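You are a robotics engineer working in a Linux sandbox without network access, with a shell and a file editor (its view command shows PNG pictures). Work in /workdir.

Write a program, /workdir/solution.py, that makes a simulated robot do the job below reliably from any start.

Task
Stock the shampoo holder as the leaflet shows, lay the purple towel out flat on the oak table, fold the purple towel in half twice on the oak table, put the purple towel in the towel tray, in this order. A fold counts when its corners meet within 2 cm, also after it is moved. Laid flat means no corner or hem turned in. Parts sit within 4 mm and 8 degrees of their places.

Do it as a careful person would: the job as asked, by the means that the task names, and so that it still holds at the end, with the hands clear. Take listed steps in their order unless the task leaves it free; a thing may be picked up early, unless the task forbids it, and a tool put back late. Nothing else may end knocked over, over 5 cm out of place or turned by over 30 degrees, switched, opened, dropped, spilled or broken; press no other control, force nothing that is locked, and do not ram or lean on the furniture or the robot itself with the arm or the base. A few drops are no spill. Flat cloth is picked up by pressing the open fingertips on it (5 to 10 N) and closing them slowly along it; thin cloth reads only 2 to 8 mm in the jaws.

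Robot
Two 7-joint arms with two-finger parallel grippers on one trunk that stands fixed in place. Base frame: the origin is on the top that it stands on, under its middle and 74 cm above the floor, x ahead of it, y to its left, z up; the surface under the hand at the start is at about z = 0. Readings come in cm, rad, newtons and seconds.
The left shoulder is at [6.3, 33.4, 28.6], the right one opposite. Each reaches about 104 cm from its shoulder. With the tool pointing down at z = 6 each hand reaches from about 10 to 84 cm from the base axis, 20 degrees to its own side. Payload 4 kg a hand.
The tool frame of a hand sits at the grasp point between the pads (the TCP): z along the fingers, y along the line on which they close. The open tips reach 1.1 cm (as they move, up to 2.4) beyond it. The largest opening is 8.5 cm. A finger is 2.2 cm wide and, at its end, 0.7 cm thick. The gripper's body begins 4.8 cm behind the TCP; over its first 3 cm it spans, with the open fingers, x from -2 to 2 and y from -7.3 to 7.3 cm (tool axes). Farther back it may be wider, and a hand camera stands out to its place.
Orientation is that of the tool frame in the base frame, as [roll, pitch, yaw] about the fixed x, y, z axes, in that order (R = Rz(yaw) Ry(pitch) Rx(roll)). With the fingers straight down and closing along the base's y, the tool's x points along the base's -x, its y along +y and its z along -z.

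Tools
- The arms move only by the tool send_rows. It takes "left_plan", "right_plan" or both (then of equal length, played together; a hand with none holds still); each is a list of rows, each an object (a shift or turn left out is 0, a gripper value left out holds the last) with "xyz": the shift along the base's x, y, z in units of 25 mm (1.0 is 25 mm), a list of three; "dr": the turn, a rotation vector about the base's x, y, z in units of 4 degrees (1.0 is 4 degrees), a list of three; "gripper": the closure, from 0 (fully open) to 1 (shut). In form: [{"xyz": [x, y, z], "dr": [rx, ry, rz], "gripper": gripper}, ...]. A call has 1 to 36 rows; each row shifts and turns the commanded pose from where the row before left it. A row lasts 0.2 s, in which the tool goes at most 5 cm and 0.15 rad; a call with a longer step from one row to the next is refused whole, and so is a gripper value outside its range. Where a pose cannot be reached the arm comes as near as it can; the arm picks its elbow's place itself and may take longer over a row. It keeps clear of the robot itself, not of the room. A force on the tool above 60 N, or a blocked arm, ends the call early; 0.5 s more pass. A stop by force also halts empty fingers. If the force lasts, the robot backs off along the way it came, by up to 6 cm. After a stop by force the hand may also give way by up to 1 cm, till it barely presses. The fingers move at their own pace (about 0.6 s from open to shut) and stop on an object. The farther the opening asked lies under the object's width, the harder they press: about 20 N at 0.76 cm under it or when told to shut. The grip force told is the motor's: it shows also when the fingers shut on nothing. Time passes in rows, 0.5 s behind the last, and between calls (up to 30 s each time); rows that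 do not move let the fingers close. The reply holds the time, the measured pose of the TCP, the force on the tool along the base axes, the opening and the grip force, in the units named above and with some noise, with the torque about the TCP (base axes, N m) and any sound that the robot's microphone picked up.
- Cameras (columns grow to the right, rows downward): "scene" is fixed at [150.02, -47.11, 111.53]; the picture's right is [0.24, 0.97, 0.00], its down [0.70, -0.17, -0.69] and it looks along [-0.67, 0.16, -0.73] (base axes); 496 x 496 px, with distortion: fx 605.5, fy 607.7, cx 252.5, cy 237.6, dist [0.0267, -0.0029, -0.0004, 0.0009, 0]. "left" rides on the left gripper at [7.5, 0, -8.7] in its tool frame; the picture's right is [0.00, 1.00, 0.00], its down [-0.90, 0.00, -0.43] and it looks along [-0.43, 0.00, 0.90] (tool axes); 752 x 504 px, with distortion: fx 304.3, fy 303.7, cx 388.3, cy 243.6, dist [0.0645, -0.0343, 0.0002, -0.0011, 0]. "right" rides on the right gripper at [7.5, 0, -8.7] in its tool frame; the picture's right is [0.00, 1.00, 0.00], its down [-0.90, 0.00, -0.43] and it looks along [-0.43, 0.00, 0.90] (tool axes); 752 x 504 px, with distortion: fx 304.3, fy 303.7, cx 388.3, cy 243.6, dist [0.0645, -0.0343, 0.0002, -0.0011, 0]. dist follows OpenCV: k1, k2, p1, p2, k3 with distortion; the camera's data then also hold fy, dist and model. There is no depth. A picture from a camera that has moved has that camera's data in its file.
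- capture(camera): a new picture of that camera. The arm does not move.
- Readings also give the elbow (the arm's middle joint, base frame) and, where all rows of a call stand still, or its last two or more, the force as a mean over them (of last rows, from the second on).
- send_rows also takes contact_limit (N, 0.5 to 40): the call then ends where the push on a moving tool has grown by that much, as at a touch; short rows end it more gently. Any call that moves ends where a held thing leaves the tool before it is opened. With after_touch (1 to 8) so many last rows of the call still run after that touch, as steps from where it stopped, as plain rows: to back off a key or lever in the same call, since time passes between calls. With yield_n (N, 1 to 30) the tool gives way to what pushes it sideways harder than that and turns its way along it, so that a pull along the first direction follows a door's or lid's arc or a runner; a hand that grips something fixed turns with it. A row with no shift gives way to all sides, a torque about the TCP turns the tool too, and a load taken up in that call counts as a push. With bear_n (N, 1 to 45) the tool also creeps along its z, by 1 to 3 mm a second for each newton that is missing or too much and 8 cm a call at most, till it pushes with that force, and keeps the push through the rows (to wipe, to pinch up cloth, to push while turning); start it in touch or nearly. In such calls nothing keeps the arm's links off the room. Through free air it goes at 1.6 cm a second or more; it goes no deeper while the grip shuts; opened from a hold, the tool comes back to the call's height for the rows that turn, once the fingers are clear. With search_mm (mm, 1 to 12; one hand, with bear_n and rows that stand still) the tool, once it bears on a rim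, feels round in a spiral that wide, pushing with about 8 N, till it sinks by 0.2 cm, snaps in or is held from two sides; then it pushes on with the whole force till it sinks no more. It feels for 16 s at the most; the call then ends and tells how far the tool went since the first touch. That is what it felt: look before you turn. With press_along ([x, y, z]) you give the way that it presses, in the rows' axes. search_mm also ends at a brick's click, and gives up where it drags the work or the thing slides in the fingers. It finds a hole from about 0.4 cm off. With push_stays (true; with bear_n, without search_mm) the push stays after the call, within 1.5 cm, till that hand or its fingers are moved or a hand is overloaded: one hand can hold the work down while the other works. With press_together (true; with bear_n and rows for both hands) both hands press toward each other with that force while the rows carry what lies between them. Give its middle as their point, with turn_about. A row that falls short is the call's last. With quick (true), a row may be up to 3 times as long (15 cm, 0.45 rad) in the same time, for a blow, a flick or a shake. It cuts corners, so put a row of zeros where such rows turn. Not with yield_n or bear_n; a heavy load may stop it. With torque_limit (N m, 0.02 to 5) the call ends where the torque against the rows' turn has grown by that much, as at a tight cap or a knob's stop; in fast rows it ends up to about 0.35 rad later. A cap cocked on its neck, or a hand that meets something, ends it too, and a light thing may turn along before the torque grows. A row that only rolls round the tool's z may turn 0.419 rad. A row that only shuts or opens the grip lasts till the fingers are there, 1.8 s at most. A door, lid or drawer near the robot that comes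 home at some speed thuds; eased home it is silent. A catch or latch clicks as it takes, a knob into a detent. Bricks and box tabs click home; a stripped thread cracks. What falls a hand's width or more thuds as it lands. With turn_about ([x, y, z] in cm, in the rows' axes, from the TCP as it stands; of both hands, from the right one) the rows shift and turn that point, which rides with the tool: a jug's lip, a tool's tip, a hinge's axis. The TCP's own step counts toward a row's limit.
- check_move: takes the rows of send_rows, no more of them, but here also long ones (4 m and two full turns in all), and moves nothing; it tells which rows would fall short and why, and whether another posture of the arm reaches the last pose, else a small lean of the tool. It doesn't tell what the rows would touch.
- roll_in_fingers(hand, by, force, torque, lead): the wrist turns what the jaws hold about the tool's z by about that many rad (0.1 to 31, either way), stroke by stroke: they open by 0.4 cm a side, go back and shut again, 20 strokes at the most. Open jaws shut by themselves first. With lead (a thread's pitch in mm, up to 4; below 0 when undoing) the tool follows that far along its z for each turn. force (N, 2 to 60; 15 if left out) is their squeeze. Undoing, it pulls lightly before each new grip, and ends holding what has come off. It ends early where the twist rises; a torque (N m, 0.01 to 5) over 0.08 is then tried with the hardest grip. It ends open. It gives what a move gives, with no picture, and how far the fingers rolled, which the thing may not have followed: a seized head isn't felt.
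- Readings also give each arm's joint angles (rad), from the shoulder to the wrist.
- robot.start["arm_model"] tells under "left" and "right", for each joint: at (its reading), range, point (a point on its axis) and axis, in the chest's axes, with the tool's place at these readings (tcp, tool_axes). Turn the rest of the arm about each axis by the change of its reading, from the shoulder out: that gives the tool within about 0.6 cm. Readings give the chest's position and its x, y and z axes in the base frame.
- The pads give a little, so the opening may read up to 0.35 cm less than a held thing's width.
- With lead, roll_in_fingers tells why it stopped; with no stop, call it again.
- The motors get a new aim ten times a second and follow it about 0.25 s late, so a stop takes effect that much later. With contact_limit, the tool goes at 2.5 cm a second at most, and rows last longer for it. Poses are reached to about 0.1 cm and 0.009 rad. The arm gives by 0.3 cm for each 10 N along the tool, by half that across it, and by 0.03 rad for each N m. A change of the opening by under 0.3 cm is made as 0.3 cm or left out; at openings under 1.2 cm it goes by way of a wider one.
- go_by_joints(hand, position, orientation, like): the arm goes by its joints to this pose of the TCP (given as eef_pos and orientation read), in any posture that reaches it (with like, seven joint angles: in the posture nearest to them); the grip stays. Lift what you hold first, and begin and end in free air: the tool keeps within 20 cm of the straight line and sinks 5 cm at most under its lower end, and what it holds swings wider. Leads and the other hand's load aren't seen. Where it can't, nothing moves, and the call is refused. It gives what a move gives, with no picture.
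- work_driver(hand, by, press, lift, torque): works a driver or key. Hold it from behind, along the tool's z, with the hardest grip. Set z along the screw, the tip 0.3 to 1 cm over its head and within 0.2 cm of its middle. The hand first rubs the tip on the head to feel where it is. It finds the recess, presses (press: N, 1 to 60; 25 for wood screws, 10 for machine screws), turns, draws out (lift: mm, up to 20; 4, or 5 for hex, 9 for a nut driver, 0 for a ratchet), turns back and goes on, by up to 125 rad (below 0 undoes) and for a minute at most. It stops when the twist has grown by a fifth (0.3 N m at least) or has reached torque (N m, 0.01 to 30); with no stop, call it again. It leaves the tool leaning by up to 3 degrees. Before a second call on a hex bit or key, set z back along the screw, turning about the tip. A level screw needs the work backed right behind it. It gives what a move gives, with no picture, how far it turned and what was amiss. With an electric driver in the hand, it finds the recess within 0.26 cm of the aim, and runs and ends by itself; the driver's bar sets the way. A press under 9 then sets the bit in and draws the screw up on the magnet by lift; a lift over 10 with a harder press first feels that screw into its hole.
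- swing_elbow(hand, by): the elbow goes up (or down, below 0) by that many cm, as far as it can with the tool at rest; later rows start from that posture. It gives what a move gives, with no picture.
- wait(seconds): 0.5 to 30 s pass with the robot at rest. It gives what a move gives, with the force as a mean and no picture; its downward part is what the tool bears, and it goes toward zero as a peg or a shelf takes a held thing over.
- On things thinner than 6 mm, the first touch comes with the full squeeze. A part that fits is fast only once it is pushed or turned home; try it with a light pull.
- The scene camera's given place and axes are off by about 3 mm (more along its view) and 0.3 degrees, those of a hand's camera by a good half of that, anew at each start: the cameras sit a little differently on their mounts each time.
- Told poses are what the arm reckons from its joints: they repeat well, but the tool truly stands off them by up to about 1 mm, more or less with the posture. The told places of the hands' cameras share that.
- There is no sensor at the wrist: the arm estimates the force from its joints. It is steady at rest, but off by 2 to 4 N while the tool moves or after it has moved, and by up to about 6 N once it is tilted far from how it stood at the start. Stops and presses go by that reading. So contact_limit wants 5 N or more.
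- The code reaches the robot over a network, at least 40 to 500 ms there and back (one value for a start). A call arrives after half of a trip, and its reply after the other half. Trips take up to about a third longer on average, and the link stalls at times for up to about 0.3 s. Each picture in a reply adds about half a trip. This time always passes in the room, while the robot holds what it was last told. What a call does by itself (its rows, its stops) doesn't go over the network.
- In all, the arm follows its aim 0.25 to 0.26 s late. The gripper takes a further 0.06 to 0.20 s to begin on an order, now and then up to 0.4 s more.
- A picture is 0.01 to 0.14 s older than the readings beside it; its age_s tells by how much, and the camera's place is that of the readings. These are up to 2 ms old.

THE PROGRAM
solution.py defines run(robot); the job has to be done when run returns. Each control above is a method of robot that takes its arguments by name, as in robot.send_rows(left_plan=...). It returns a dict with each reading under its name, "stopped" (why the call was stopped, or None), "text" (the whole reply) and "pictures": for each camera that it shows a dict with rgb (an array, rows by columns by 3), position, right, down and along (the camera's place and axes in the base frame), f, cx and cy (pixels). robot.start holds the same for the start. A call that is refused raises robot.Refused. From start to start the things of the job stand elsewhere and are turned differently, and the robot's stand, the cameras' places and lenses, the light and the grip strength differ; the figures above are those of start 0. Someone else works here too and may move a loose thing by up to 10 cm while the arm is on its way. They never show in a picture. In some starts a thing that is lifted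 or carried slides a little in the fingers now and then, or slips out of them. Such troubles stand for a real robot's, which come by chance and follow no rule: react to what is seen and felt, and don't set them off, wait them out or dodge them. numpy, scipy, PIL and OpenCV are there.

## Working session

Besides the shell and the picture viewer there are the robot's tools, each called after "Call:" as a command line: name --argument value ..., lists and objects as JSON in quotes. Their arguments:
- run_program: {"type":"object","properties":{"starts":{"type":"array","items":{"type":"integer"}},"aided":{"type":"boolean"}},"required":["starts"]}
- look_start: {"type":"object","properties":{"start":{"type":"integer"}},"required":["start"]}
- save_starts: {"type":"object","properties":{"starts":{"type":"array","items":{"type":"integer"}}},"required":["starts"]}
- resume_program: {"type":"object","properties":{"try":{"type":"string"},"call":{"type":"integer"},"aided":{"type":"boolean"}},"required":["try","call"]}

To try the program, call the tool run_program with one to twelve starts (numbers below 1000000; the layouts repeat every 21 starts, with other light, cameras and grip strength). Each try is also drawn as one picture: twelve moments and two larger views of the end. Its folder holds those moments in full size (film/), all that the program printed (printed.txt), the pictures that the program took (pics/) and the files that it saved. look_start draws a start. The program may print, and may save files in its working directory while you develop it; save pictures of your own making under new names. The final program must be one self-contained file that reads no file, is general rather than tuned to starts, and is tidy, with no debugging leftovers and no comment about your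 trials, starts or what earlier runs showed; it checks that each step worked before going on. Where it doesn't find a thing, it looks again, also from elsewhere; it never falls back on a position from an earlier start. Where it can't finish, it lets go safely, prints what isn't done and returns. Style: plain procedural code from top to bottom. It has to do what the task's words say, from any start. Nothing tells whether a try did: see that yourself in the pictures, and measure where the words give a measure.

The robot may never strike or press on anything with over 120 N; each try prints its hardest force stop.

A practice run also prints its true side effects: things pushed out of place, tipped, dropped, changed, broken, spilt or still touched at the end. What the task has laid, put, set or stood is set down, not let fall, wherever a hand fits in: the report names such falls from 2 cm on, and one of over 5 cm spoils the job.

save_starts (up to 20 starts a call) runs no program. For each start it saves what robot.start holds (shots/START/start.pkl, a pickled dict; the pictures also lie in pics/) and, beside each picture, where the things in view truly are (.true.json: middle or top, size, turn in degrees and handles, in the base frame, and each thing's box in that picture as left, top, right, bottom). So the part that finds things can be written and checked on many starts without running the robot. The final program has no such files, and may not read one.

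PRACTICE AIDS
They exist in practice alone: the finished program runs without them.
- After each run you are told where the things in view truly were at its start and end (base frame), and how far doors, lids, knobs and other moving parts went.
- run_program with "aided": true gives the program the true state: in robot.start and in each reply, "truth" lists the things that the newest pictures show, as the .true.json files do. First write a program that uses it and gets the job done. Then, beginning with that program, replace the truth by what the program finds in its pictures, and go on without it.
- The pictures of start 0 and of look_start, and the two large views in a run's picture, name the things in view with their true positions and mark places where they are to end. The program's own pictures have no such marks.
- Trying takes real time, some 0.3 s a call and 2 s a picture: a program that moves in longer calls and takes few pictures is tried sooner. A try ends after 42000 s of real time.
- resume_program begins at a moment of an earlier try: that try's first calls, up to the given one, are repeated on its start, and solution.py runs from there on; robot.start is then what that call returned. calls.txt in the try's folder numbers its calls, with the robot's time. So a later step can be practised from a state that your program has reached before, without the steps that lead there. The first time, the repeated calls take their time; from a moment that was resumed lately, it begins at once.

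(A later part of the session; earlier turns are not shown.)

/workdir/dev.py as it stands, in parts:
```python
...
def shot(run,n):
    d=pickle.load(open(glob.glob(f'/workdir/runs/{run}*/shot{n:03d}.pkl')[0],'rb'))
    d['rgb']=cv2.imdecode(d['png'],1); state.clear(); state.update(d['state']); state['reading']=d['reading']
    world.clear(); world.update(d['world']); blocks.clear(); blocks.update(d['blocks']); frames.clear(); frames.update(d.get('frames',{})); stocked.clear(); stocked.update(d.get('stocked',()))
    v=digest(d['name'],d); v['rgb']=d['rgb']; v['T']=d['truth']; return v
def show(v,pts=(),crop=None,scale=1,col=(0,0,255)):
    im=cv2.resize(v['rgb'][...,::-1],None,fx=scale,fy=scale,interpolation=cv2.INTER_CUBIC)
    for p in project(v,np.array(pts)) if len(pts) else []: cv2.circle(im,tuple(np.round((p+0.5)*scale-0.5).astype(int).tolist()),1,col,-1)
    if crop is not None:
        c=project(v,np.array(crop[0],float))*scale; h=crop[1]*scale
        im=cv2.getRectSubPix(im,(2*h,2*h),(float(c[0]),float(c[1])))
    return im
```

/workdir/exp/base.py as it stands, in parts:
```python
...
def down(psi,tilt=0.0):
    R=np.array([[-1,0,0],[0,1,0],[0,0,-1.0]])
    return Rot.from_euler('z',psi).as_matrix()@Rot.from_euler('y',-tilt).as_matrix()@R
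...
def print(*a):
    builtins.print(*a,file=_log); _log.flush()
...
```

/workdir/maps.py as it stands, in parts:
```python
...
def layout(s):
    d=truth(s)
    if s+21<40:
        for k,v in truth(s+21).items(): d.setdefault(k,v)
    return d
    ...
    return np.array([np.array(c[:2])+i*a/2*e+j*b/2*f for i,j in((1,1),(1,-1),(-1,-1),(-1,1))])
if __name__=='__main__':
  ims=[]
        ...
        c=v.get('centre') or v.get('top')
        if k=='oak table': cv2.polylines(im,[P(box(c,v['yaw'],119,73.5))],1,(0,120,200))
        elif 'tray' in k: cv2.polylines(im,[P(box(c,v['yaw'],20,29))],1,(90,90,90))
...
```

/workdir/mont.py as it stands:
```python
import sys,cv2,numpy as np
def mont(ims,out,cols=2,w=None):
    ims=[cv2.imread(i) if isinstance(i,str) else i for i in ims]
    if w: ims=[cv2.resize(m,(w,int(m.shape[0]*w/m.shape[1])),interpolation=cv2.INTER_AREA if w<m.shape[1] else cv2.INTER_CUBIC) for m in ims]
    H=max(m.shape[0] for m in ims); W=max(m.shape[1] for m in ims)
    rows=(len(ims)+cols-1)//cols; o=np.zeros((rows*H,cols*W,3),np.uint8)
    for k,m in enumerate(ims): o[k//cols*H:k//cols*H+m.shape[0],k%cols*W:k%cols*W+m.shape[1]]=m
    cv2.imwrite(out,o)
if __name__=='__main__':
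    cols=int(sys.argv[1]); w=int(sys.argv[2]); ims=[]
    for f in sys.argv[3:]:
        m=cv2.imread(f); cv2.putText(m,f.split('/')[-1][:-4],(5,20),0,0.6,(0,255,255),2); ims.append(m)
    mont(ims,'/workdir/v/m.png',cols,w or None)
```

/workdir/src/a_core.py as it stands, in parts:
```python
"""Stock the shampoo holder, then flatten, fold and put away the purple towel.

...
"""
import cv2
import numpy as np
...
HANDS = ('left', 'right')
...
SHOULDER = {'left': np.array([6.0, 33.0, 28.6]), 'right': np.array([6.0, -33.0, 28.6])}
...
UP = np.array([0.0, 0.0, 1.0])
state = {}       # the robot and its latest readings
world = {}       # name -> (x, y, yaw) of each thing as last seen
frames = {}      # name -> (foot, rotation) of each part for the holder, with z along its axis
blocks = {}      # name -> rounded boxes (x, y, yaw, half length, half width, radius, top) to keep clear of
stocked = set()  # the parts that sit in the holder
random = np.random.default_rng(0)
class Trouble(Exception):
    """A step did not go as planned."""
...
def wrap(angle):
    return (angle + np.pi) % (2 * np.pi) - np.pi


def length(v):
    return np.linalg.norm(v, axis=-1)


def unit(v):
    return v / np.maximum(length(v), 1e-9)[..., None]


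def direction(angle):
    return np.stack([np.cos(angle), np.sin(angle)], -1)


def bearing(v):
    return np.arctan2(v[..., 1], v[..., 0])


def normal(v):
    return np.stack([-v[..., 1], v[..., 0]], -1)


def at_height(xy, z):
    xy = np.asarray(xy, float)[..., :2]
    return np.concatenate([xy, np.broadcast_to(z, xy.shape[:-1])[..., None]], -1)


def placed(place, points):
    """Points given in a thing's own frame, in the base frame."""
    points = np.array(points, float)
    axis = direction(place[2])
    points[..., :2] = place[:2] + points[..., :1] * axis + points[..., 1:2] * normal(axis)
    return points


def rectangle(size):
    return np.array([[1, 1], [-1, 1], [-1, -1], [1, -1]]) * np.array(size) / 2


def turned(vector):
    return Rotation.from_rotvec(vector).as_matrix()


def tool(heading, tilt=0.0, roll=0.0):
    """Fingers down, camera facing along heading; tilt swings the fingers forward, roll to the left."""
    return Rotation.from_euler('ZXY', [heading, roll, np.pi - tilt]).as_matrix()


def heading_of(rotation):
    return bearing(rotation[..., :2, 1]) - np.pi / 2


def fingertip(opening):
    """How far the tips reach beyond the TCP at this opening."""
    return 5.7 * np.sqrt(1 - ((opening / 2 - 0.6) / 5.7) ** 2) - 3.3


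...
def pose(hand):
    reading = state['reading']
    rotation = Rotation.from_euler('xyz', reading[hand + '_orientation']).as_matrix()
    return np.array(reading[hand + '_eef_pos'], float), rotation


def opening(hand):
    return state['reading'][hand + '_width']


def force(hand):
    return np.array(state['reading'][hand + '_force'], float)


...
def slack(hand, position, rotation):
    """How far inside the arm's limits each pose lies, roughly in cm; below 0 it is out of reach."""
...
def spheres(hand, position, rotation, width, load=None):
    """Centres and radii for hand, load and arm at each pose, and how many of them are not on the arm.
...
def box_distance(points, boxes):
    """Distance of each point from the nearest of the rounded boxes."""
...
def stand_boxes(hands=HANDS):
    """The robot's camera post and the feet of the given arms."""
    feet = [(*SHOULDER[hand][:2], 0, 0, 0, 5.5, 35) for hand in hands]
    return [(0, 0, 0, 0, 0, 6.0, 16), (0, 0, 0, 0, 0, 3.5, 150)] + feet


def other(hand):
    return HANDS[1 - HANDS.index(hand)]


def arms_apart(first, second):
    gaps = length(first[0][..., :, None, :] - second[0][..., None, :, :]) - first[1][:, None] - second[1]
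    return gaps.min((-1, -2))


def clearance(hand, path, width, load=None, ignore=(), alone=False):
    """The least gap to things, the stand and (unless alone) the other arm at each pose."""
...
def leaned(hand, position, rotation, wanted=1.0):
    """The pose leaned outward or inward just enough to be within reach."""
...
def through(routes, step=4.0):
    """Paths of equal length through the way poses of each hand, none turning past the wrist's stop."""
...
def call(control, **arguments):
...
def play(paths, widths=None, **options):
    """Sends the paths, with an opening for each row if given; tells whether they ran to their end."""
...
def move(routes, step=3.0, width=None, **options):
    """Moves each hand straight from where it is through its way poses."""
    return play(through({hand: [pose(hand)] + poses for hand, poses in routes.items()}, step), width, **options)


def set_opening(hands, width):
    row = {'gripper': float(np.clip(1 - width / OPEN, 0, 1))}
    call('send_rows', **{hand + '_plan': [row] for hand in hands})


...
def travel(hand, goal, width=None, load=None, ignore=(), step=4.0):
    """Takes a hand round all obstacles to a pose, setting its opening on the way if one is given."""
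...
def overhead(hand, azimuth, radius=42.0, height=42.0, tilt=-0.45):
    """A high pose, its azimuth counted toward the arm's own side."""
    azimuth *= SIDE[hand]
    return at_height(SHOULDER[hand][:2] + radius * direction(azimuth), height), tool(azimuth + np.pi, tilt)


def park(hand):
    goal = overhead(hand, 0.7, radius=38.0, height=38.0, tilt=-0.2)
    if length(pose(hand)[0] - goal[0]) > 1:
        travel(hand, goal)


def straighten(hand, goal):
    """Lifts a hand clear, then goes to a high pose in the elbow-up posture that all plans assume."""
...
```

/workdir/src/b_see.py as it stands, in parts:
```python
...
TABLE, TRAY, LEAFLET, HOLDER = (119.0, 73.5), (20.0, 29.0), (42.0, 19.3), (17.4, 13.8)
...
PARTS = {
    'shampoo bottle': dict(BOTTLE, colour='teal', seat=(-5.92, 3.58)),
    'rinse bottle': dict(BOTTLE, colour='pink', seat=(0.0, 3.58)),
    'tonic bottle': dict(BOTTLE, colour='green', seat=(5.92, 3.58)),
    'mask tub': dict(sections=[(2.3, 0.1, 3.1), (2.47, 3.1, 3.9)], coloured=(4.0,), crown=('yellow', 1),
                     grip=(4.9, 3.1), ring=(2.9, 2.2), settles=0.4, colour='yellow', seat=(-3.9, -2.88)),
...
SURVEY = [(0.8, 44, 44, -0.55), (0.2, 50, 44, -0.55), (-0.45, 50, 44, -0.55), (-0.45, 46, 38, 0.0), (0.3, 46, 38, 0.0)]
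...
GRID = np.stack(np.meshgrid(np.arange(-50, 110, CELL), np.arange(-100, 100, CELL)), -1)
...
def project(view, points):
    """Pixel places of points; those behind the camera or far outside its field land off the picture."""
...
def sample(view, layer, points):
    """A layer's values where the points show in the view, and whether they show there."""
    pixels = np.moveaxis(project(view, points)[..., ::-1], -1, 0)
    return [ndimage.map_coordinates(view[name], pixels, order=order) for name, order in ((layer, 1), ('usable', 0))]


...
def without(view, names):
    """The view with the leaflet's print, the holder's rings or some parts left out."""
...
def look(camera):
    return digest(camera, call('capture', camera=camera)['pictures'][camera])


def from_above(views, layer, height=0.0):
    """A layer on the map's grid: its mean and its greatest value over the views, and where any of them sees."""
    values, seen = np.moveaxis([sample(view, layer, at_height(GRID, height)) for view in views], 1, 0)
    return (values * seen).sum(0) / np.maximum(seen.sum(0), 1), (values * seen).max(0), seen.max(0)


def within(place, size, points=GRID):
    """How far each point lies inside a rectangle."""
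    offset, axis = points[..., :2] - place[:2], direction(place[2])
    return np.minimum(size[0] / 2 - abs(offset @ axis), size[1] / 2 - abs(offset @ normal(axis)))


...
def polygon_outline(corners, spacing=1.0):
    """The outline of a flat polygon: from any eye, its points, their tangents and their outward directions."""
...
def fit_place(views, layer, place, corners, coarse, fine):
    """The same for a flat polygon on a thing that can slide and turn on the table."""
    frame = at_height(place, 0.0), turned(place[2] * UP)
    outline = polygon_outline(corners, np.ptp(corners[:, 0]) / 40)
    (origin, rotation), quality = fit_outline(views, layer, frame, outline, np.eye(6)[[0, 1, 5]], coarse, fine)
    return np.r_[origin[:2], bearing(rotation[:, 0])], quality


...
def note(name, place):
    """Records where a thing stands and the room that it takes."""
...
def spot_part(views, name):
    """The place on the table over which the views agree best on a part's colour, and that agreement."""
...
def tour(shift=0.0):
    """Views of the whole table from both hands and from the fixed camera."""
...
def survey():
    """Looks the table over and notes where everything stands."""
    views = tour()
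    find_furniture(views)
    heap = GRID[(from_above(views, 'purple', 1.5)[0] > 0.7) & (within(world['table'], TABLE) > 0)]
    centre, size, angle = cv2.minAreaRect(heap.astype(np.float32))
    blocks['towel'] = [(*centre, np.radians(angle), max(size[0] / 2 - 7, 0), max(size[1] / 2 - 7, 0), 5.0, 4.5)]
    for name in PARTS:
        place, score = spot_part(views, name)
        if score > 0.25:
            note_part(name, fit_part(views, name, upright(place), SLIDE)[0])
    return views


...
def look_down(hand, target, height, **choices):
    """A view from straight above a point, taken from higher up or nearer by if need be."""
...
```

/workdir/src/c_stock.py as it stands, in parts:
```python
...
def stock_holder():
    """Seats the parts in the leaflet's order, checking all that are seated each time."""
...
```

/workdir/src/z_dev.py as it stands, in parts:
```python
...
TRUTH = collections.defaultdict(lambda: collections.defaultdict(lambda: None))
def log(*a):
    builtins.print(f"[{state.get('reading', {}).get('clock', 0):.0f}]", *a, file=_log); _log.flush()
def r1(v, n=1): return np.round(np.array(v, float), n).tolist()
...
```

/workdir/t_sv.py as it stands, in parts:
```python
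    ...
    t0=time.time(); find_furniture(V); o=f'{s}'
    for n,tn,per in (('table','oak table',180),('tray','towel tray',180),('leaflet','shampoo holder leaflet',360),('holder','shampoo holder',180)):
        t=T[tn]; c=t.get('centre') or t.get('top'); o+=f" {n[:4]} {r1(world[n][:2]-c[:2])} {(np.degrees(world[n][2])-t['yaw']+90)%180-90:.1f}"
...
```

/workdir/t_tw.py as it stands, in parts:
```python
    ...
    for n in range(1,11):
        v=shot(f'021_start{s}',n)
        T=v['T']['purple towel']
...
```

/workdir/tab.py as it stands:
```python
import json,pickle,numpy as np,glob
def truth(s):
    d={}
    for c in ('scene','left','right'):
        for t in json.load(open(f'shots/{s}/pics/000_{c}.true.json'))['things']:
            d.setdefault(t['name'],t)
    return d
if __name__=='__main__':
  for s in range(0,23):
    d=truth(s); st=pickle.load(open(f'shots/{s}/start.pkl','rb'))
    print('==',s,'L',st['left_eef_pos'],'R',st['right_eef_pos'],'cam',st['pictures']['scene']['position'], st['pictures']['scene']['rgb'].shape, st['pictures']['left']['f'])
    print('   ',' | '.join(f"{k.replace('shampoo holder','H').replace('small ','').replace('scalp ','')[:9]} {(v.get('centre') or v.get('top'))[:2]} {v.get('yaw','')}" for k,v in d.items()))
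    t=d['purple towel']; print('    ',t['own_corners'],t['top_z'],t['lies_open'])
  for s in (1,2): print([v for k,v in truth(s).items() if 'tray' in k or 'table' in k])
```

```bash
cd /workdir && cat > src/d_towel.py <<'E'


# ---------------------------------------------------------------- seeing the towel

TOWEL = np.array([43.5, 26.0])
STEP = 0.2


def footprint(views, around, height):
    """The outline of the largest purple patch, anticlockwise in even steps, and its points at which no view sees on."""
    fine = 0.15
    cells = around[:2] + np.stack(np.meshgrid(*[np.arange(-48, 48, fine)] * 2), -1)
    purple, known = np.zeros((2, *cells.shape[:2]))
    for view in views[::-1]:
        values, seen = sample(view, 'purple', at_height(cells, height))
        purple, known = np.where(seen > 0, values, purple), np.maximum(known, seen)
    mask = cv2.morphologyEx((purple > 0.5).astype(np.uint8), cv2.MORPH_OPEN, np.ones((3, 3)))
    contours = cv2.findContours(mask, cv2.RETR_EXTERNAL, cv2.CHAIN_APPROX_NONE)[0]
    if max(map(cv2.contourArea, contours), default=0) * fine ** 2 < 15:
        return None, None
    columns, rows = max(contours, key=cv2.contourArea)[::-1, 0].T
    hidden = ndimage.minimum_filter(known, 7, mode='constant')[rows, columns] == 0
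    points = ndimage.gaussian_filter1d(cells[rows, columns], 1.5, axis=0, mode='wrap')
    points = np.vstack([points, points[:1]])
    run = np.r_[0, np.cumsum(length(np.diff(points, axis=0)))]
    outline = np.stack([np.interp(np.arange(0, run[-1], STEP), run, axis) for axis in points.T], -1)
    return outline, cells[rows, columns][hidden]


def box_of(outline):
    """The place, with x along the long side, and the size of the smallest rectangle round an outline."""
    centre, size, angle = cv2.minAreaRect(outline.astype(np.float32))
    return np.r_[centre, np.radians(angle) + (size[0] < size[1]) * np.pi / 2], np.sort(size)[::-1]


def area(outline):
    return cv2.contourArea(outline.astype(np.float32))


def note_towel(place, size):
    world['towel'] = np.array(place, float)
    blocks['towel'] = [(*place, *np.maximum(size / 2 - 2, 0), 2.0, 3.0)]


def observe_towel(height=0.4):
    """Looks at the towel from above till its whole outline is seen, and returns that."""
    views, target, spread = [], world['towel'], np.array([-0.15, 0, 0.15])
    hand = min(HANDS, key=lambda hand: length(target[:2] - SHOULDER[hand][:2]) - 8 * (('mount', hand) in state))
    park(other(hand))
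    for _ in range(7):
        headings = (world['towel'][2] + np.array([[1], [-1]]) * np.pi / 2 + spread).ravel()
        view = look_down(hand, target, 43, headings=headings, tilts=(-0.17, -0.3, 0.0))
        views.append(without(view, ['leaflet'] + list(PARTS)))
        outline, hidden = footprint(views, world['towel'], height)
        if outline is None:
            purple = from_above(tour(), 'purple', 1.0)[0] * (within(world['table'], TABLE) > 0)
            target = GRID.reshape(-1, 2)[np.argmax(cv2.blur(purple, (21, 21)))]
            world['towel'], views = np.r_[target, random.uniform(0, np.pi)], []
            hand = min(HANDS, key=lambda hand: length(target - SHOULDER[hand][:2]))
        elif len(hidden) > 3 and len(views) < 4:
            target, spread = hidden[random.integers(len(hidden))], np.arange(-1.2, 1.3, 0.4)
        else:
            note_towel(*box_of(outline))
            log('towel', r1(world['towel'], 2), r1(box_of(outline)[1], 2), 'area', r1(area(outline) / TOWEL.prod(), 3), len(views), tt())
            return outline
    raise Trouble('the towel was not found')


def find_tips(outline):
    """The outline's convex tips, each as (likeness to a true corner, index, point, directions of its two edges)."""
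    index, legs = np.arange(len(outline)), []
    for steps in (np.arange(3, 21), -np.arange(3, 21)):
        points = outline[(index[:, None] + steps) % len(outline)]
        middle = points.mean(1)
        along = unit(points[:, 9:].mean(1) - points[:, :9].mean(1))
        legs.append((middle, along, ((points - middle[:, None]) * normal(along)[:, None]).sum(-1).std(1)))
    (first, ahead, rough), (second, behind, uneven) = legs
    angles = bearing(behind) - bearing(ahead)
    angles %= 2 * np.pi
    crossing = first + ahead * (((second - first) * normal(behind)).sum(-1) / np.minimum(-np.sin(angles), -0.2))[:, None]
    blunt = length(crossing - outline)
    flaws = ((angles - np.pi / 2) / 0.35) ** 2 + (rough ** 2 + uneven ** 2) / 0.15 ** 2 + (blunt / 0.7) ** 2
    flaws[angles > 2.6] = np.inf
    best = index[(flaws == ndimage.minimum_filter1d(flaws, 31, mode='wrap')) & np.isfinite(flaws)]
    return [(1 / (1 + flaws[i] / 2), i, crossing[i] if blunt[i] < 0.8 else outline[i], (ahead[i], behind[i])) for i in best]


def flat_corners(outline):
    """The four corners, anticlockwise and beginning with a long edge, if the towel lies flat; else None."""
    tips = sorted(find_tips(outline), key=lambda tip: -tip[0])[:4]
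    if len(tips) < 4 or tips[-1][0] < 0.5 or area(outline) < 0.96 * TOWEL.prod():
        return None
    corners = np.array([tip[2] for tip in sorted(tips, key=lambda tip: tip[1])])
    corners = np.roll(corners, int(length(corners[1] - corners[0]) < length(corners[2] - corners[1])), 0)
    sides = length(np.roll(corners, -1, 0) - corners).reshape(2, 2)
    skew = length(corners[2] - corners[0]) - length(corners[3] - corners[1])
    log('flat?', r1(sides, 2), r1(skew, 2), r1([tip[0] for tip in tips], 2))
    return corners if (abs(sides - TOWEL) < (1.5, 1.0)).all() and abs(skew) < 2.0 else None


def rim_point(outline, origin, way):
    """Where a line from inside leaves the outline."""
    offsets = outline - origin
    near = (abs(offsets @ normal(way)) < 1.0) & (offsets @ way > 0)
    return origin + way * (np.median(offsets[near] @ way) if near.any() else 0.0)


# ---------------------------------------------------------------- handling cloth

# Ways to take an edge: the opening, how far outside the edge the outer finger comes down, the height that it
# aims for, the roll that keeps it low at the start and at the end, and the least reading of a good grip.
NIP = dict(width=3.0, outside=0.5, depth=0.1, rolls=(0.0, 0.0), least=0.1)
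WIDE_NIP = dict(width=4.5, outside=0.7, depth=0.2, rolls=(0.0, 0.0), least=0.1)
CLAMP = dict(width=7.5, outside=1.0, depth=-0.35, rolls=(0.12, 0.25), least=0.9)
INSET = 1.8
LEANS = np.array([(tilt, roll) for tilt in np.arange(-5, 6) * 0.2 for roll in np.arange(-4, 5) * 0.2])
LEANED = np.array([tool(0.0, *lean) for lean in LEANS])


def at_tip(tips, rotations, width=0.8):
    """Where the TCP is when the lowest part of the fingertips is at these points."""
    across = rotations[..., 0]
    rise = at_height(across * np.clip(across[..., 2:] / 0.4, -1, 1), abs(across[..., 2]))
    return tips + 1.1 * rise - fingertip(width) * rotations[..., 2]


def room(hand, path, width):
    return np.minimum(slack(hand, *path), clearance(hand, path, width, ignore=['towel'], alone=True))


def tightness(gap):
    """What it costs to have little room; it rises steeply where there is none."""
    return 0.5 * np.maximum(3 - gap, 0) + 10 * np.maximum(0.5 - gap, 0)


def held_point(edge, inward, style):
    """Where the shut fingertips are after taking an edge."""
    in_tray = within(world['tray'], TRAY, edge) > 0
    return at_height(edge + (style['width'] - style['outside'] - 0.3) * inward, 0.4 + 0.5 * in_tray)


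def lean_along(hand, grip, tips, headings):
    """Poses that take the fingertips from a grip through points, leaning as little as reach and room allow; their cost."""
    edge, inward, heading, style = grip
    rotations = turned(np.r_[heading, headings][:, None] * UP)[:, None] @ LEANED
    tips = np.vstack([held_point(edge, inward, style), tips])
    positions = at_tip(tips[:, None], rotations)
    costs = tightness(room(hand, (positions, rotations), 4.0)) + length(LEANS)
    opened = at_tip(tips[0] - at_height(inward, 0.0) * (style['width'] / 2 - 0.3), rotations[0], style['width'])
    roll = -style['rolls'][1] * np.sign(inward @ normal(direction(heading)))
    costs[0] += tightness(room(hand, (opened, rotations[0]), style['width'])) + 8 * LEANS[:, 0] ** 2
    costs[0] += 1000 * (abs(LEANS[:, 1] - roll) > 0.1)
    costs[-1] += 4 * LEANS[:, 0] ** 2 + 16 * LEANS[:, 1] ** 2
    changes = length(LEANS[:, None] - LEANS)
    total, origins = costs[0], []
    for cost, distance in zip(costs[1:], length(np.diff(tips, axis=0))):
        options = total[:, None] + 30 * changes ** 2 / (distance + 1)
        origins.append(options.argmin(0))
        total = options.min(0) + cost
    chosen = [total.argmin()]
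    for origin in origins[::-1]:
        chosen.insert(0, origin[chosen[0]])
    return [(positions[k, s], rotations[k, s]) for k, s in enumerate(chosen)], total.min()


def plan_hands(options):
    """The cheapest of the options for each hand, as (cost, grips, routes); the cost is infinite if it does not work.

    An option is (grip, fingertip points, headings, own cost), and a grip is (edge point, inward way, heading, style)."""
    choices = [[(hand, grip, *lean_along(hand, grip, tips, headings), extra) for grip, tips, headings, extra in own]
               for hand, own in options.items()]
    combinations = sorted(itertools.product(*choices), key=lambda picks: sum(pick[3] + pick[4] for pick in picks))
    for picks in combinations[:4]:
        routes = {hand: poses for hand, _, poses, _, _ in picks}
        paths = through(routes, 2.5)
        gaps = [room(hand, paths[hand], 1.0).min() for hand in paths]
        gaps += [room(hand, routes[hand][0], grip[3]['width']) for hand, grip, *_ in picks]
        if len(paths) == 2:
            gaps.append(arms_apart(*[spheres(hand, *paths[hand], 3.0) for hand in paths]).min() - 3)
        if min(gaps) > -0.3:
            return sum(pick[3] + pick[4] for pick in picks), {pick[0]: pick[1] for pick in picks}, routes
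    return np.inf, None, None


def cheapest(plans):
    return min(plans, key=lambda plan: plan[0], default=(np.inf, None, None))


def pinch(hand, grip, rotation):
    """Takes an edge: one fingertip presses on the cloth and stays, the other slides in along the table."""
    edge, inward, heading, style = grip
    width, (first_roll, last_roll) = style['width'], style['rolls']
    floor = held_point(edge, inward, style)[2] - 0.4
    upright_jaws = tool(heading, np.arcsin(rotation[2, 0]))

    def fingers(gap, height):
        roll, gap = last_roll + (first_roll - last_roll) * gap / width, max(gap, 0.6)
        rotation = turned(-roll * at_height(normal(inward), 0.0)) @ upright_jaws
        middle = edge + inward * (width * np.cos(first_roll) - style['outside'] - gap / 2 * np.cos(roll))
        return at_tip(at_height(middle, floor + height + (gap / 2 + 0.7) * np.sin(roll)), rotation, gap), rotation

    travel(hand, fingers(width, 7.0), width)
    steps = np.arange(-2.0, 2.0, 0.05)
    purple, seen = sample(look(hand), 'purple', at_height(edge + steps[:, None] * inward, floor + 0.4))
    shift = steps[np.argmax(np.cumsum((0.5 - purple) * seen))]
    log('pinch', hand, r1(edge), r1(inward, 2), 'tilt', r1(np.arcsin(rotation[2, 0]), 2), 'shift', r1(shift, 2), r1(seen.mean(), 2))
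    if seen.all():
        if abs(shift) > 1.8:
            raise Trouble('the towel is not where it was')
        edge = edge + shift * inward
    depth = style['depth']
    move({hand: [fingers(width, 5.0)]})
    if not move({hand: [fingers(width, depth + 1.4)]}, 0.5, contact_limit=12):
        depth += max(pose(hand)[0][2] - fingers(width, depth)[0][2] - 0.3, 0)
    gaps = np.r_[[width] * 4, np.linspace(width, 0, int(width / 1.3) + 2)[1:], 0, 0, 0]
    heights = depth + np.r_[0.7, 0.3, np.zeros(len(gaps) - 3), 0.8]
    done = play({hand: [np.array(part) for part in zip(*map(fingers, gaps, heights))]}, gaps)
    log('   shut', done, r1(depth, 2), opening(hand), r1(force(hand)))
    if not done or opening(hand) < style['least']:
        raise Trouble('the towel is not in the fingers')


def take_towel(grips, routes):
    for hand in HANDS:
        if hand not in grips:
            park(hand)
    for hand in sorted(grips, key=lambda hand: -pose(hand)[0][2]):
        pinch(hand, grips[hand], routes[hand][0][1])


def carry_towel(routes, step=2.0):
    if not move(routes, step) or min(opening(hand) for hand in routes) < 0.1:
        raise Trouble('the towel slipped')


def release_towel(hands, width):
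    log('   laid', [opening(hand) for hand in hands], tt())
    set_opening(hands, width)
    move({hand: [(pose(hand)[0] + 9 * UP, pose(hand)[1])] for hand in hands})


def set_towel_down():
    """After a mishap: lowers whatever the hands may still hold till it touches, and lets go."""
    hands = [hand for hand in HANDS if opening(hand) < 2.2]
    holding = [hand for hand in hands if opening(hand) > 0.1]
    for hand in hands:
        if hand not in holding:
            set_opening([hand], 3.0)
    for hand in holding:
        position, rotation = pose(hand)
        spots = position[:2] + np.linspace(0, 1, 6)[:, None] * (world['spread'][:2] - position[:2])
        lows = [leaned(hand, at_height(spot, 7.0), tool(heading_of(rotation))) for spot in spots]
        low = max(lows, key=lambda low: min(room(hand, low, 5.0), clearance(hand, low, 5.0, ignore=['towel']), 3.0))
        if position[2] > 8:
            travel(hand, low, ignore=['towel'], step=2.0)
        world['towel'][:2] = pose(hand)[0][:2]
        release_towel([hand], 5.0)


# ---------------------------------------------------------------- laying the towel out

def hands_for(first, second):
    """Which hand takes which of two points, so that the arms do not cross."""
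    middle = (first + second) / 2
    return HANDS if (first - second) @ normal(unit(middle)) > 0 else HANDS[::-1]


def choose_spread():
    """A place for the flat towel that is clear of everything, with both long edges within reach of both hands."""
    rim = polygon_outline(at_height(rectangle(TOWEL), 0.0), 3.0)(None)[0]
    rim = np.vstack([rim, at_height(rectangle(TOWEL), 0.0), 0.5 * rim])
    boxes = stand_boxes() + [box for name in blocks if name != 'towel' for box in blocks[name]]
    tilts = np.arange(-4, 5) * 0.2
    jaws = np.array([tool(flip, tilt) for flip in (0, np.pi) for tilt in tilts])

    def cost(place):
        points = placed(place, rim)
        margin = min(box_distance(points, boxes).min(), within(world['table'], TABLE, points).min() + 1)
        if margin < 0:
            return 1000 - margin
        corners = placed(place, rectangle(TOWEL - (2 * INSET, 4.0)))
        rotations = turned(place[2] * UP) @ jaws
        edges = []
        for ends in (corners[:2], corners[2:]):
            total, arms = 0.0, []
            for hand, end in zip(hands_for(*ends), ends):
                positions = at_tip(at_height(end, 0.4), rotations)
                costs = tightness(room(hand, (positions, rotations), 5.0) - 1) + 8 * np.tile(tilts, 2) ** 2
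                total += costs.min()
                arms.append(spheres(hand, positions[costs.argmin()], rotations[costs.argmin()], 5.0))
            edges.append(total + tightness(arms_apart(*arms) - 6))
        return 2 * tightness(margin - 1.5) + min(edges) + 0.5 * max(edges)

    table = world['table']
    places = [np.r_[placed(table, random.uniform(-0.5, 0.5, 2) * (np.array(TABLE) - TOWEL[1])), random.uniform(0, np.pi)]
              for _ in range(1500)]
    ranked = sorted((cost(place), *place) for place in places)
    for scatter in (4.0, 2.5, 1.5, 1.0):
        places = np.repeat(np.array(ranked[:12])[:, 1:], 10, 0) + random.normal(0, scatter, (120, 3)) * (1, 1, 0.04)
        ranked = sorted(ranked[:12] + [(cost(place), *place) for place in places])
    log('spread', r1(ranked[0], 2))
    world['spread'] = np.array(ranked[0][1:])


def corner_grips(tip, toward, style):
    """The two ways round in which a hand can take a corner by the edge that runs most nearly toward a point."""
    _, _, point, legs = tip
    along, beside = sorted(legs, key=lambda leg: -leg @ (toward - point))
    inward = normal(along) * np.sign(normal(along) @ beside)
    sharp = max(along @ beside, 0) / max(inward @ beside, 0.5)
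    edge = point + along * (INSET + sharp * (style['width'] - style['outside']) / 2)
    return [(edge, inward, bearing(along) + flip, style) for flip in (0, np.pi)]


def plan_lay(first, second, way):
    """Takes two corners and lays the towel down on its place, moving one way across it."""
    centre, pair = world['spread'][:2], np.array([first[2], second[2]])
    across = way * normal(direction(world['spread'][2]))
    ends = placed(world['spread'], [(TOWEL[0] / 2 - INSET, 0), (INSET - TOWEL[0] / 2, 0)])
    hands = hands_for(*pair)
    ends = ends if hands_for(*ends) == hands else ends[::-1]
    span = min(length(pair[0] - pair[1]) - 2 * INSET, TOWEL[0] - 2 * INSET - 3)
    swing = wrap(bearing(ends[0] - ends[1]) - bearing(pair[0] - pair[1]))
    options = {}
    for hand, tip, partner, end, side in zip(hands, (first, second), pair[::-1], ends, (1, -1)):
        options[hand] = []
        for grip in corner_grips(tip, partner, NIP):
            heading = grip[2] + swing
            heading += wrap(2 * (world['spread'][2] - heading)) / 2
            start, line = centre - 15.5 * across, bearing(pair[0] - pair[1])
            tips = [at_height(held_point(*grip[:2], NIP), 8.0)]
            tips += [at_height(pair.mean(0) + share * (start - pair.mean(0)) + side * span / 2 * direction(line + share * swing), z)
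                     for share, z in ((0.15, 24), (0.6, 29), (1.0, 29))]
            tips += [at_height(end + shift * across, z) for shift, z in ((-15.5, 29), (-12.3, 23), (-2, 13), (8, 3.6), (11.3, 0.9))]
            headings = grip[2] + (heading - grip[2]) * np.r_[0, 0.15, 0.6, np.ones(6)]
            options[hand].append((grip, tips, headings, 0.0))
    return plan_hands(options)


def lay_by_two(grips, routes):
    """Hangs the towel by two corners, pulls the edge between them taut and lays it down."""
    take_towel(grips, routes)
    carry_towel({hand: poses[1:5] for hand, poses in routes.items()}, 2.5)
    outward = {hand: unit(at_height(routes[hand][5][0] - routes[other(hand)][5][0], 0.0)) for hand in HANDS}
    log('   hang', [r1(force(hand)) for hand in HANDS], tt())
    free = move({hand: [(routes[hand][5][0] + 0.8 * outward[hand], routes[hand][5][1])] for hand in HANDS}, 0.3, contact_limit=6)
    log('   taut', free, r1(length(pose('left')[0] - pose('right')[0])), [r1(force(hand)) for hand in HANDS], tt())
    lack = {hand: ((routes[hand][5][0] - pose(hand)[0]) @ outward[hand] + 0.4) * outward[hand] for hand in HANDS}
    carry_towel({hand: [(position - lack[hand], rotation) for position, rotation in routes[hand][5:]] for hand in HANDS})
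    release_towel(HANDS, 5.0)
    note_towel(world['spread'], TOWEL)


def plan_drag(tip, outline, hand, way):
    """Lifts the towel by one tip till it hangs free, and trails it out along its place."""
    along, middle = way * direction(world['spread'][2]), outline.mean(0)
    tips = [at_height(tip[2], 9.0), at_height((tip[2] + middle) / 2, 28.0), at_height(middle, 49.0)]
    tips += [at_height(world['spread'][:2] + shift * along, z) for shift, z in ((-21, 49), (-14, 37), (11, 10), (22, 1.1))]
    options = []
    for grip in [grip for leg in tip[3] for grip in corner_grips(tip, tip[2] + leg, NIP)]:
        heading = grip[2] + bearing(along) - bearing(-tip[3][0] - tip[3][1])
        options.append((grip, tips, [grip[2]] * 3 + [heading] * 4, 0.0))
    return plan_hands({hand: options})


def lay_by_one(grips, routes):
    take_towel(grips, routes)
    carry_towel({hand: poses[1:] for hand, poses in routes.items()}, 2.5)
    release_towel(list(grips), 5.0)
    note_towel(world['spread'], TOWEL)


def pair_worth(first, second, outline):
    """How likely two tips are the ends of a long edge."""
    gap = length(first[2] - second[2])
    steps = abs(first[1] - second[1])
    straight = min(steps, len(outline) - steps) * STEP < 1.08 * gap
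    if gap < 21 or gap > TOWEL[0] + 1.5 or (straight and gap < TOWEL[1] + 3):
        return 0.0
    return first[0] * second[0] + 0.25 * (straight and gap > TOWEL[0] - 8)


def open_further(outline, doubt):
    """One step toward a flat towel: by a long edge if one shows, else by the best tip. Doubt adds chance."""
    tips = find_tips(outline)
    log('tips', [(r1(tip[0], 2), r1(tip[2])) for tip in tips])
    pairs = [(pair_worth(*pair, outline) * random.lognormal(0, doubt), pair) for pair in itertools.combinations(tips, 2)]
    pairs = sorted((pair for pair in pairs if pair[0] > 0.2), key=lambda pair: -pair[0])[:3]
    plan = cheapest((cost - 25 * worth, grips, routes) for worth, pair in pairs
                    for cost, grips, routes in (plan_lay(*pair, way) for way in (1, -1)))
    log('pairs', [(r1(worth, 2), r1(pair[0][2]), r1(pair[1][2])) for worth, pair in pairs], r1(plan[0]))
    if plan[1] and random.random() > doubt / 2:
        return lay_by_two(*plan[1:])
    tips = sorted(((tip[0] * random.lognormal(0, doubt), tip) for tip in tips), key=lambda tip: -tip[0])
    for some in (tips[:2], tips[2:]):
        plan = cheapest((cost - 40 * worth, grips, routes) for worth, tip in some for hand in HANDS
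                        for cost, grips, routes in (plan_drag(tip, outline, hand, way) for way in (1, -1)))
        log('drag', r1(plan[0]))
        if plan[1]:
            return lay_by_one(*plan[1:])
    raise Trouble('no part of the towel is within reach')


# ---------------------------------------------------------------- folding it and putting it away

def fold_options(edge, inward, goal, style, apex, rise):
    """The two ways round in which a hand can take an edge and bring it over to a point in an arc."""
    start, angles = held_point(edge, inward, style), np.linspace(0, np.pi, 9)[1:]
    shares = (1 - np.cos(angles)) / 4 + angles / (2 * np.pi)
    tips = start + shares[:, None] * (at_height(goal, rise) - start) + apex * np.sin(angles)[:, None] * UP
    return [((edge, inward, heading, style), tips, [heading] * len(tips), 0.0)
            for heading in bearing(inward) + np.array([1, -1]) * np.pi / 2]


def plan_first_fold(corners):
    """Brings one long edge over onto the other, with a hand at each end."""
    plans = []
    for first, second, third, fourth in (corners, np.roll(corners, 2, 0)):
        along, onto = unit(second - first), unit(third - fourth)
        ends = ((first + INSET * along, fourth + INSET * onto), (second - INSET * along, third - INSET * onto))
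        plans.append(plan_hands({hand: fold_options(edge, normal(along), goal - 1.5 * normal(onto), NIP, 9.0, 1.15)
                                 for hand, (edge, goal) in zip(hands_for(first, second), ends)}))
    return cheapest(plans)


def plan_second_fold(outline):
    """Brings one end over onto the other, such that the result can be carried to the tray."""
    place, _ = box_of(outline)
    plans = []
    for inward in (direction(place[2]), -direction(place[2])):
        edge, goal = rim_point(outline, place[:2], -inward), rim_point(outline, place[:2], inward)
        after = min(plan_carry(goal, -inward)[0], 200)
        for hand in HANDS:
            cost, grips, routes = plan_hands({hand: fold_options(edge, inward, goal - 3.3 * inward, WIDE_NIP, 15.0, 2.25)})
            plans.append((cost + after, grips, routes))
    return cheapest(plans)


def plan_carry(edge, inward):
    """Takes the folded towel by its open end, and lays it along the tray."""
    start, plans = held_point(edge, inward, CLAMP), []
    for hand in HANDS:
        options = []
        for along in (direction(world['tray'][2] + np.pi / 2), direction(world['tray'][2] - np.pi / 2)):
            tips = [at_height(start[:2] + shift * inward, z) for shift, z in ((2, 5.5), (9, 16.5), (14, 22.5))]
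            tips += [at_height(world['tray'][:2] + shift * along, z) for shift, z in ((-12.5, 22.5), (-11, 16), (0, 7.7), (5, 2.5))]
            for flip in (np.pi / 2, -np.pi / 2):
                heading = bearing(inward) + flip
                options.append(((edge, inward, heading, CLAMP), tips, [heading] * 3 + [bearing(-along) + flip] * 4, 0.0))
        plans.append(plan_hands({hand: options}))
    return cheapest(plans)


def perform(plan, width):
    _, grips, routes = plan
    log('plan', r1(plan[0]), list(grips or ()))
    if grips is None:
        raise Trouble('the towel cannot be reached where it lies')
    take_towel(grips, routes)
    carry_towel({hand: poses[1:] for hand, poses in routes.items()})
    release_towel(list(grips), width)
E
sed -i 's/^import cv2$/import itertools\n\nimport cv2/' src/a_core.py
cat >> src/z_dev.py <<'E'
def tt():
    if not state.get('aided'): return None
    call('check_move', left_plan=[{}])
    t = TRUTH['purple towel']; C = np.array(t['own_corners'])
    s = f"T {t['own_corners']} open {t['lies_open']} top {t['top_z']}"
    if t['lies_open'] < 0.56: s += ' gaps ' + ' '.join(f"{i}{j}:{length((C[i] - C[j])[:2]):.1f}" for i, j in ((0, 1), (3, 2), (0, 3), (1, 2), (0, 2), (1, 3)))
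    return s
E
cat > t_sp.py <<'E'
from dev import *
from maps import layout, box
def tt(): return None
def setup(s):
    d=layout(s); world.clear(); blocks.clear(); frames.clear(); stocked.clear(); stocked.update(PARTS)
    P=lambda k:(*(d[k].get('centre') or d[k].get('top'))[:2],np.radians(d[k]['yaw']))
    note('table',P('oak table')); note('tray',P([k for k in d if 'tray' in k][0])); note('leaflet',P('shampoo holder leaflet')); note('holder',P('shampoo holder'))
    return d
if __name__=='__main__':
  ims=[]
  for s in range(21):
    d=setup(s); t=time.time(); choose_spread(); t1=time.time()-t
    C=placed(world['spread'],rectangle(TOWEL))
    p=plan_first_fold(C)
    tips=[(1,0,C[i],(unit(C[(i+1)%4]-C[i]),unit(C[i-1]-C[i]))) for i in range(4)]
    lays=[plan_lay(tips[a],tips[a+1],w)[0] for a in (0,2) for w in (1,-1)]
    f2=None
    if p[1]:
        inw=list(p[1].values())[0][1]; pl=np.r_[world['spread'][:2]+6.5*inw,world['spread'][2]]
        ol=polygon_outline(at_height(placed(pl,rectangle((43.5,13))),0.),0.2)(None)[0][:,:2]
        f2=plan_second_fold(ol)
    print(s,'t',r1([t1,time.time()-t]),'F1',r1(p[0]),[r1(np.arcsin(r[0][1][2,0]),1) for r in (p[2] or {}).values()],'lays',r1(lays),'F2',f2 and (r1(f2[0]),list(f2[1] or ())))
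    im=np.full((340,290,3),255,np.uint8)
    Q=lambda p:np.round(np.stack([(np.array(p)[...,0]+42)*2,(82-np.array(p)[...,1])*2-0],-1)).astype(np.int32)
    for k,sz in (('table',TABLE),('tray',TRAY),('leaflet',LEAFLET),('holder',HOLDER)): cv2.polylines(im,[Q(placed(world[k],rectangle(sz)))],1,(90,90,90))
    cv2.fillPoly(im,[Q(C)],(200,0,200))
    for q in((6,33),(6,-33),(0,0)): cv2.circle(im,tuple(Q(q).tolist()),10,(0,0,255),-1)
    cv2.putText(im,str(s),(5,20),0,0.7,(0,0,0),2); ims.append(im)
  mont(ims,'v/m.png',7)
E
python3 t_sp.py
```

```text
spread [0.83, 43.13, -8.16, 2.39]
0 t [2.3, 4.8] F1 0.0 [-0.0, -0.0] lays [0.9, 0.1, 1.9, 0.7] F2 (0.8, ['right'])
spread [0.16, 29.71, 35.87, 1.58]
1 t [3.1, 5.6] F1 0.8 [-0.0, -0.0] lays [2.0, 5.2, 1.7, 2.2] F2 (5.1, ['left'])
spread [0.16, 30.69, 40.74, 1.62]
2 t [3.0, 5.6] F1 0.6 [-0.0, -0.0] lays [2.9, 10.2, 2.6, inf] F2 (6.0, ['left'])
spread [2.18, 32.34, -9.52, 0.78]
3 t [2.2, 4.7] F1 5.5 [-0.4, -0.0] lays [5.3, 4.6, 5.6, 4.5] F2 (1.7, ['left'])
spread [1.46, 42.71, -7.17, 2.35]
4 t [2.2, 4.4] F1 0.2 [-0.0, -0.0] lays [0.9, 0.3, 1.8, 0.9] F2 (1.2, ['right'])
spread [1.14, 40.56, -11.42, 2.21]
5 t [2.2, 4.6] F1 0.0 [-0.0, -0.0] lays [0.7, 0.0, 0.8, 0.0] F2 (2.5, ['right'])
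spread [0.16, 29.84, 36.18, 1.56]
6 t [2.5, 5.2] F1 0.8 [-0.0, -0.0] lays [2.0, 5.3, 1.7, 2.2] F2 (5.2, ['left'])
spread [3.22, 31.03, -9.76, 0.67]
7 t [2.1, 4.6] F1 7.1 [-0.0, -0.4] lays [6.2, 6.8, 7.2, 7.5] F2 (2.6, ['left'])
spread [0.16, 29.74, 34.79, 1.57]
8 t [2.8, 5.2] F1 0.8 [-0.0, -0.0] lays [2.1, 6.0, 1.6, 2.2] F2 (5.0, ['left'])
spread [0.16, 31.96, 42.99, 1.56]
9 t [2.4, 5.1] F1 0.6 [-0.0, -0.0] lays [3.0, inf, 3.1, inf] F2 (5.0, ['left'])
spread [0.16, 31.9, 31.87, 1.48]
10 t [2.2, 4.9] F1 0.8 [-0.0, -0.0] lays [1.5, 0.7, 0.8, 0.0] F2 (4.7, ['left'])
spread [0.0, 55.79, 7.65, 1.6]
11 t [2.8, 5.4] F1 0.0 [-0.0, -0.0] lays [2.3, 0.0, 3.1, 0.4] F2 (1.4, ['left'])
spread [0.16, 32.16, 32.1, 1.49]
12 t [2.8, 5.4] F1 0.8 [-0.0, -0.0] lays [1.8, 0.7, 1.3, 0.0] F2 (4.4, ['left'])
spread [0.16, 30.65, 40.93, 1.62]
13 t [2.5, 5.0] F1 0.6 [-0.0, -0.0] lays [2.9, inf, 2.5, 3.5] F2 (5.2, ['left'])
spread [2.86, 31.22, -9.23, 0.72]
14 t [2.1, 4.6] F1 6.5 [-0.0, -0.4] lays [6.5, 6.6, 8.8, 7.9] F2 (2.4, ['left'])
spread [0.16, 34.81, 37.09, 1.58]
15 t [2.5, 5.0] F1 0.6 [-0.0, -0.0] lays [2.6, 0.7, 2.3, 0.4] F2 (3.6, ['left'])
spread [2.37, 31.41, -8.56, 0.78]
16 t [1.9, 4.4] F1 5.5 [-0.4, -0.0] lays [5.4, 4.9, 5.5, 4.7] F2 (2.0, ['left'])
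spread [0.0, 41.54, -11.76, 2.23]
17 t [2.3, 4.8] F1 0.0 [-0.0, -0.0] lays [0.7, 0.0, 0.9, 0.0] F2 (0.8, ['right'])
spread [0.0, 40.94, -12.99, 2.23]
18 t [2.3, 4.8] F1 0.0 [-0.0, -0.0] lays [0.7, 0.0, 0.9, 0.0] F2 (0.8, ['right'])Traceback (most recent call last):
  File "/workdir/t_sp.py", line 12, in <module>
    d=setup(s); t=time.time(); choose_spread(); t1=time.time()-t
  File "/workdir/t_sp.py", line 7, in setup
    note('table',P('oak table')); note('tray',P([k for k in d if 'tray' in k][0])); note('leaflet',P('shampoo holder leaflet')); note('holder',P('shampoo holder'))
                                                                                                   ~^^^^^^^^^^^^^^^^^^^^^^^^^^
  File "/workdir/t_sp.py", line 6, in <lambda>
    P=lambda k:(*(d[k].get('centre') or d[k].get('top'))[:2],np.radians(d[k]['yaw']))
                  ~^^^
KeyError: 'shampoo holder leaflet'
```

```bash
cd /workdir && cat >> src/d_towel.py <<'E'


def folded_size(outline):
    """The length along two lines near the sides, and the width along two lines near the ends."""
    place, size = box_of(outline)
    sizes = []
    for way, offset in ((direction(place[2]), size[1] / 2 - 2.5), (normal(direction(place[2])), size[0] / 2 - 2.5)):
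        origins = [place[:2] + side * offset * normal(way) for side in (1, -1)]
        sizes.append([length(rim_point(outline, origin, way) - rim_point(outline, origin, -way)) for origin in origins])
    return np.array(sizes)


def stage_of(outline, before):
    """-1 for a rumpled towel, 0 for a flat one, then the number of its folds, and 3 once it is in the tray."""
    sizes = folded_size(outline)
    log('sizes', r1(sizes, 2), r1(area(outline) / box_of(outline)[1].prod(), 3), 'tray', r1(within(world['tray'], TRAY, outline).min(), 2))
    if before >= 1 and (abs(sizes - ((21.75,), (13.0,))) < 2.5).all():
        return 3 if before >= 2 and within(world['tray'], TRAY, outline).min() > 0 else 2
    if before >= 0 and (abs(sizes - ((43.5,), (13.0,))) < 2.5).all():
        return 1
    return -1 if flat_corners(outline) is None else 0


def locate_tray():
    hand = min(HANDS, key=lambda hand: abs(length(world['tray'][:2] - SHOULDER[hand][:2]) - 45))
    park(other(hand))
    view = look_down(hand, world['tray'], 43, headings=world['tray'][2] + np.array([0, 0.2, -0.2, 3.14, 3.34, 2.94]), tilts=(-0.17, -0.3, 0.0))
    place, quality = fit_place([view], 'thing', world['tray'], at_height(rectangle(TRAY), 2.2), 3.0, 0.6)
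    log('tray', r1(world['tray'], 2), r1(place, 2), r1(quality, 2), TRUTH['towel tray']['centre'])
    if quality > 0.5:
        note('tray', place)


def put_towel_away():
    """Lays the towel flat, folds it twice and puts it in the tray, going by what each look shows."""
    choose_spread()
    stage, rounds = -1, 0
    for _ in range(24):
        try:
            outline = observe_towel(0.4 + 0.5 * min(max(stage + 1, 0), 2) + 0.5 * (stage > 1))
            stage = stage_of(outline, stage)
            log('STAGE', stage)
            if stage == 3:
                return
            if stage == 2:
                locate_tray()
                way = unit(state['open end'] - world['towel'][:2])
                way = direction(world['towel'][2]) * np.sign(direction(world['towel'][2]) @ way)
                perform(plan_carry(rim_point(outline, world['towel'][:2], way), -way), 6.0)
                note_towel(world['tray'] + (0, 0, np.pi / 2), TOWEL / 2)
            elif stage == 1:
                plan = plan_second_fold(outline)
                perform(plan, 6.0)
                edge, inward = next(iter(plan[1].values()))[:2]
                state['open end'] = edge + TOWEL[0] * inward
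                note_towel((*(edge + 0.75 * TOWEL[0] * inward), world['towel'][2]), TOWEL / 2)
            elif stage == 0:
                perform(plan_first_fold(flat_corners(outline)), 5.0)
            else:
                open_further(outline, min(0.12 * max(rounds - 2, 0), 0.7))
                rounds += 1
        except Trouble as trouble:
            log('TROUBLE', trouble)
            set_towel_down()
    raise Trouble('the towel would not go as planned')
E
cat > exp/t1.py <<'E'
def run(robot):
    state.update(robot=robot, reading=robot.start, setbacks=0, aided=bool(robot.start.get('truth')))
    for t in robot.start.get('truth') or []: TRUTH[t['name']] = t
    try:
        for h in HANDS: straighten(h, overhead(h, *SURVEY[0]))
        survey()
        stock_holder()
        log('STOCKED')
        put_towel_away()
        for h in HANDS: park(h)
        log('DONE', tt())
    except Exception: log(traceback.format_exc())
E
python3 - <<'E'
import re
s=open('/workdir/src/b_see.py').read()
old=s[s.index("    centre, size, angle = cv2.minAreaRect(heap"):s.index("    for name in PARTS:\n        place, score = spot_part(views")]
s=s.replace(old,"    note_towel(*box_of(heap))\n")
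open('/workdir/src/b_see.py','w').write(s)
E
python3 -c "
from tab import truth
print(truth(1).keys())"
cat > t_tw2.py <<'E'
from dev import *
def tt(): return None
ims=[]
for s in range(57,67):
    best=None
    for n in range(1,11):
        v=shot(f'021_start{s}',n)
        T=v['T']['purple towel']
        if not T: continue
        c=np.array(T['centre'],float)
        d=length((v['position']-c)[:2])
        ol,hid=footprint([v],c,0.4)
        if ol is not None and len(hid)<3 and (best is None or d<best[0]): best=(d,v,T,ol)
    if best is None: continue
    d,v,T,ol=best
    im=show(v,at_height(ol,0.4),scale=2,col=(0,255,255))
    tips=find_tips(ol)
    for t in tips:
        p=tuple((project(v,at_height(t[2],0.4))*2).astype(int).tolist()); cv2.circle(im,p,4,(0,0,255),-1); cv2.putText(im,f'{t[0]:.2f}',p,0,0.7,(0,0,0),2)
    for q in T['own_corners']: cv2.circle(im,tuple((project(v,np.array(q))*2).astype(int).tolist()),6,(0,255,0),1)
    c=project(v,np.array(T['centre']))*2
    ims.append(cv2.getRectSubPix(im,(480,480),(float(c[0]),float(c[1]))))
mont(ims,'v/m.png',5,380)
E
python3 t_tw2.py
```

```text
dict_keys(['shampoo holder', 'small shampoo bottle', 'small rinse bottle', 'scalp tonic bottle', 'small mask tub', 'scalp brush', 'purple towel', 'oak table', 'towel tray', 'shampoo holder leaflet'])
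```

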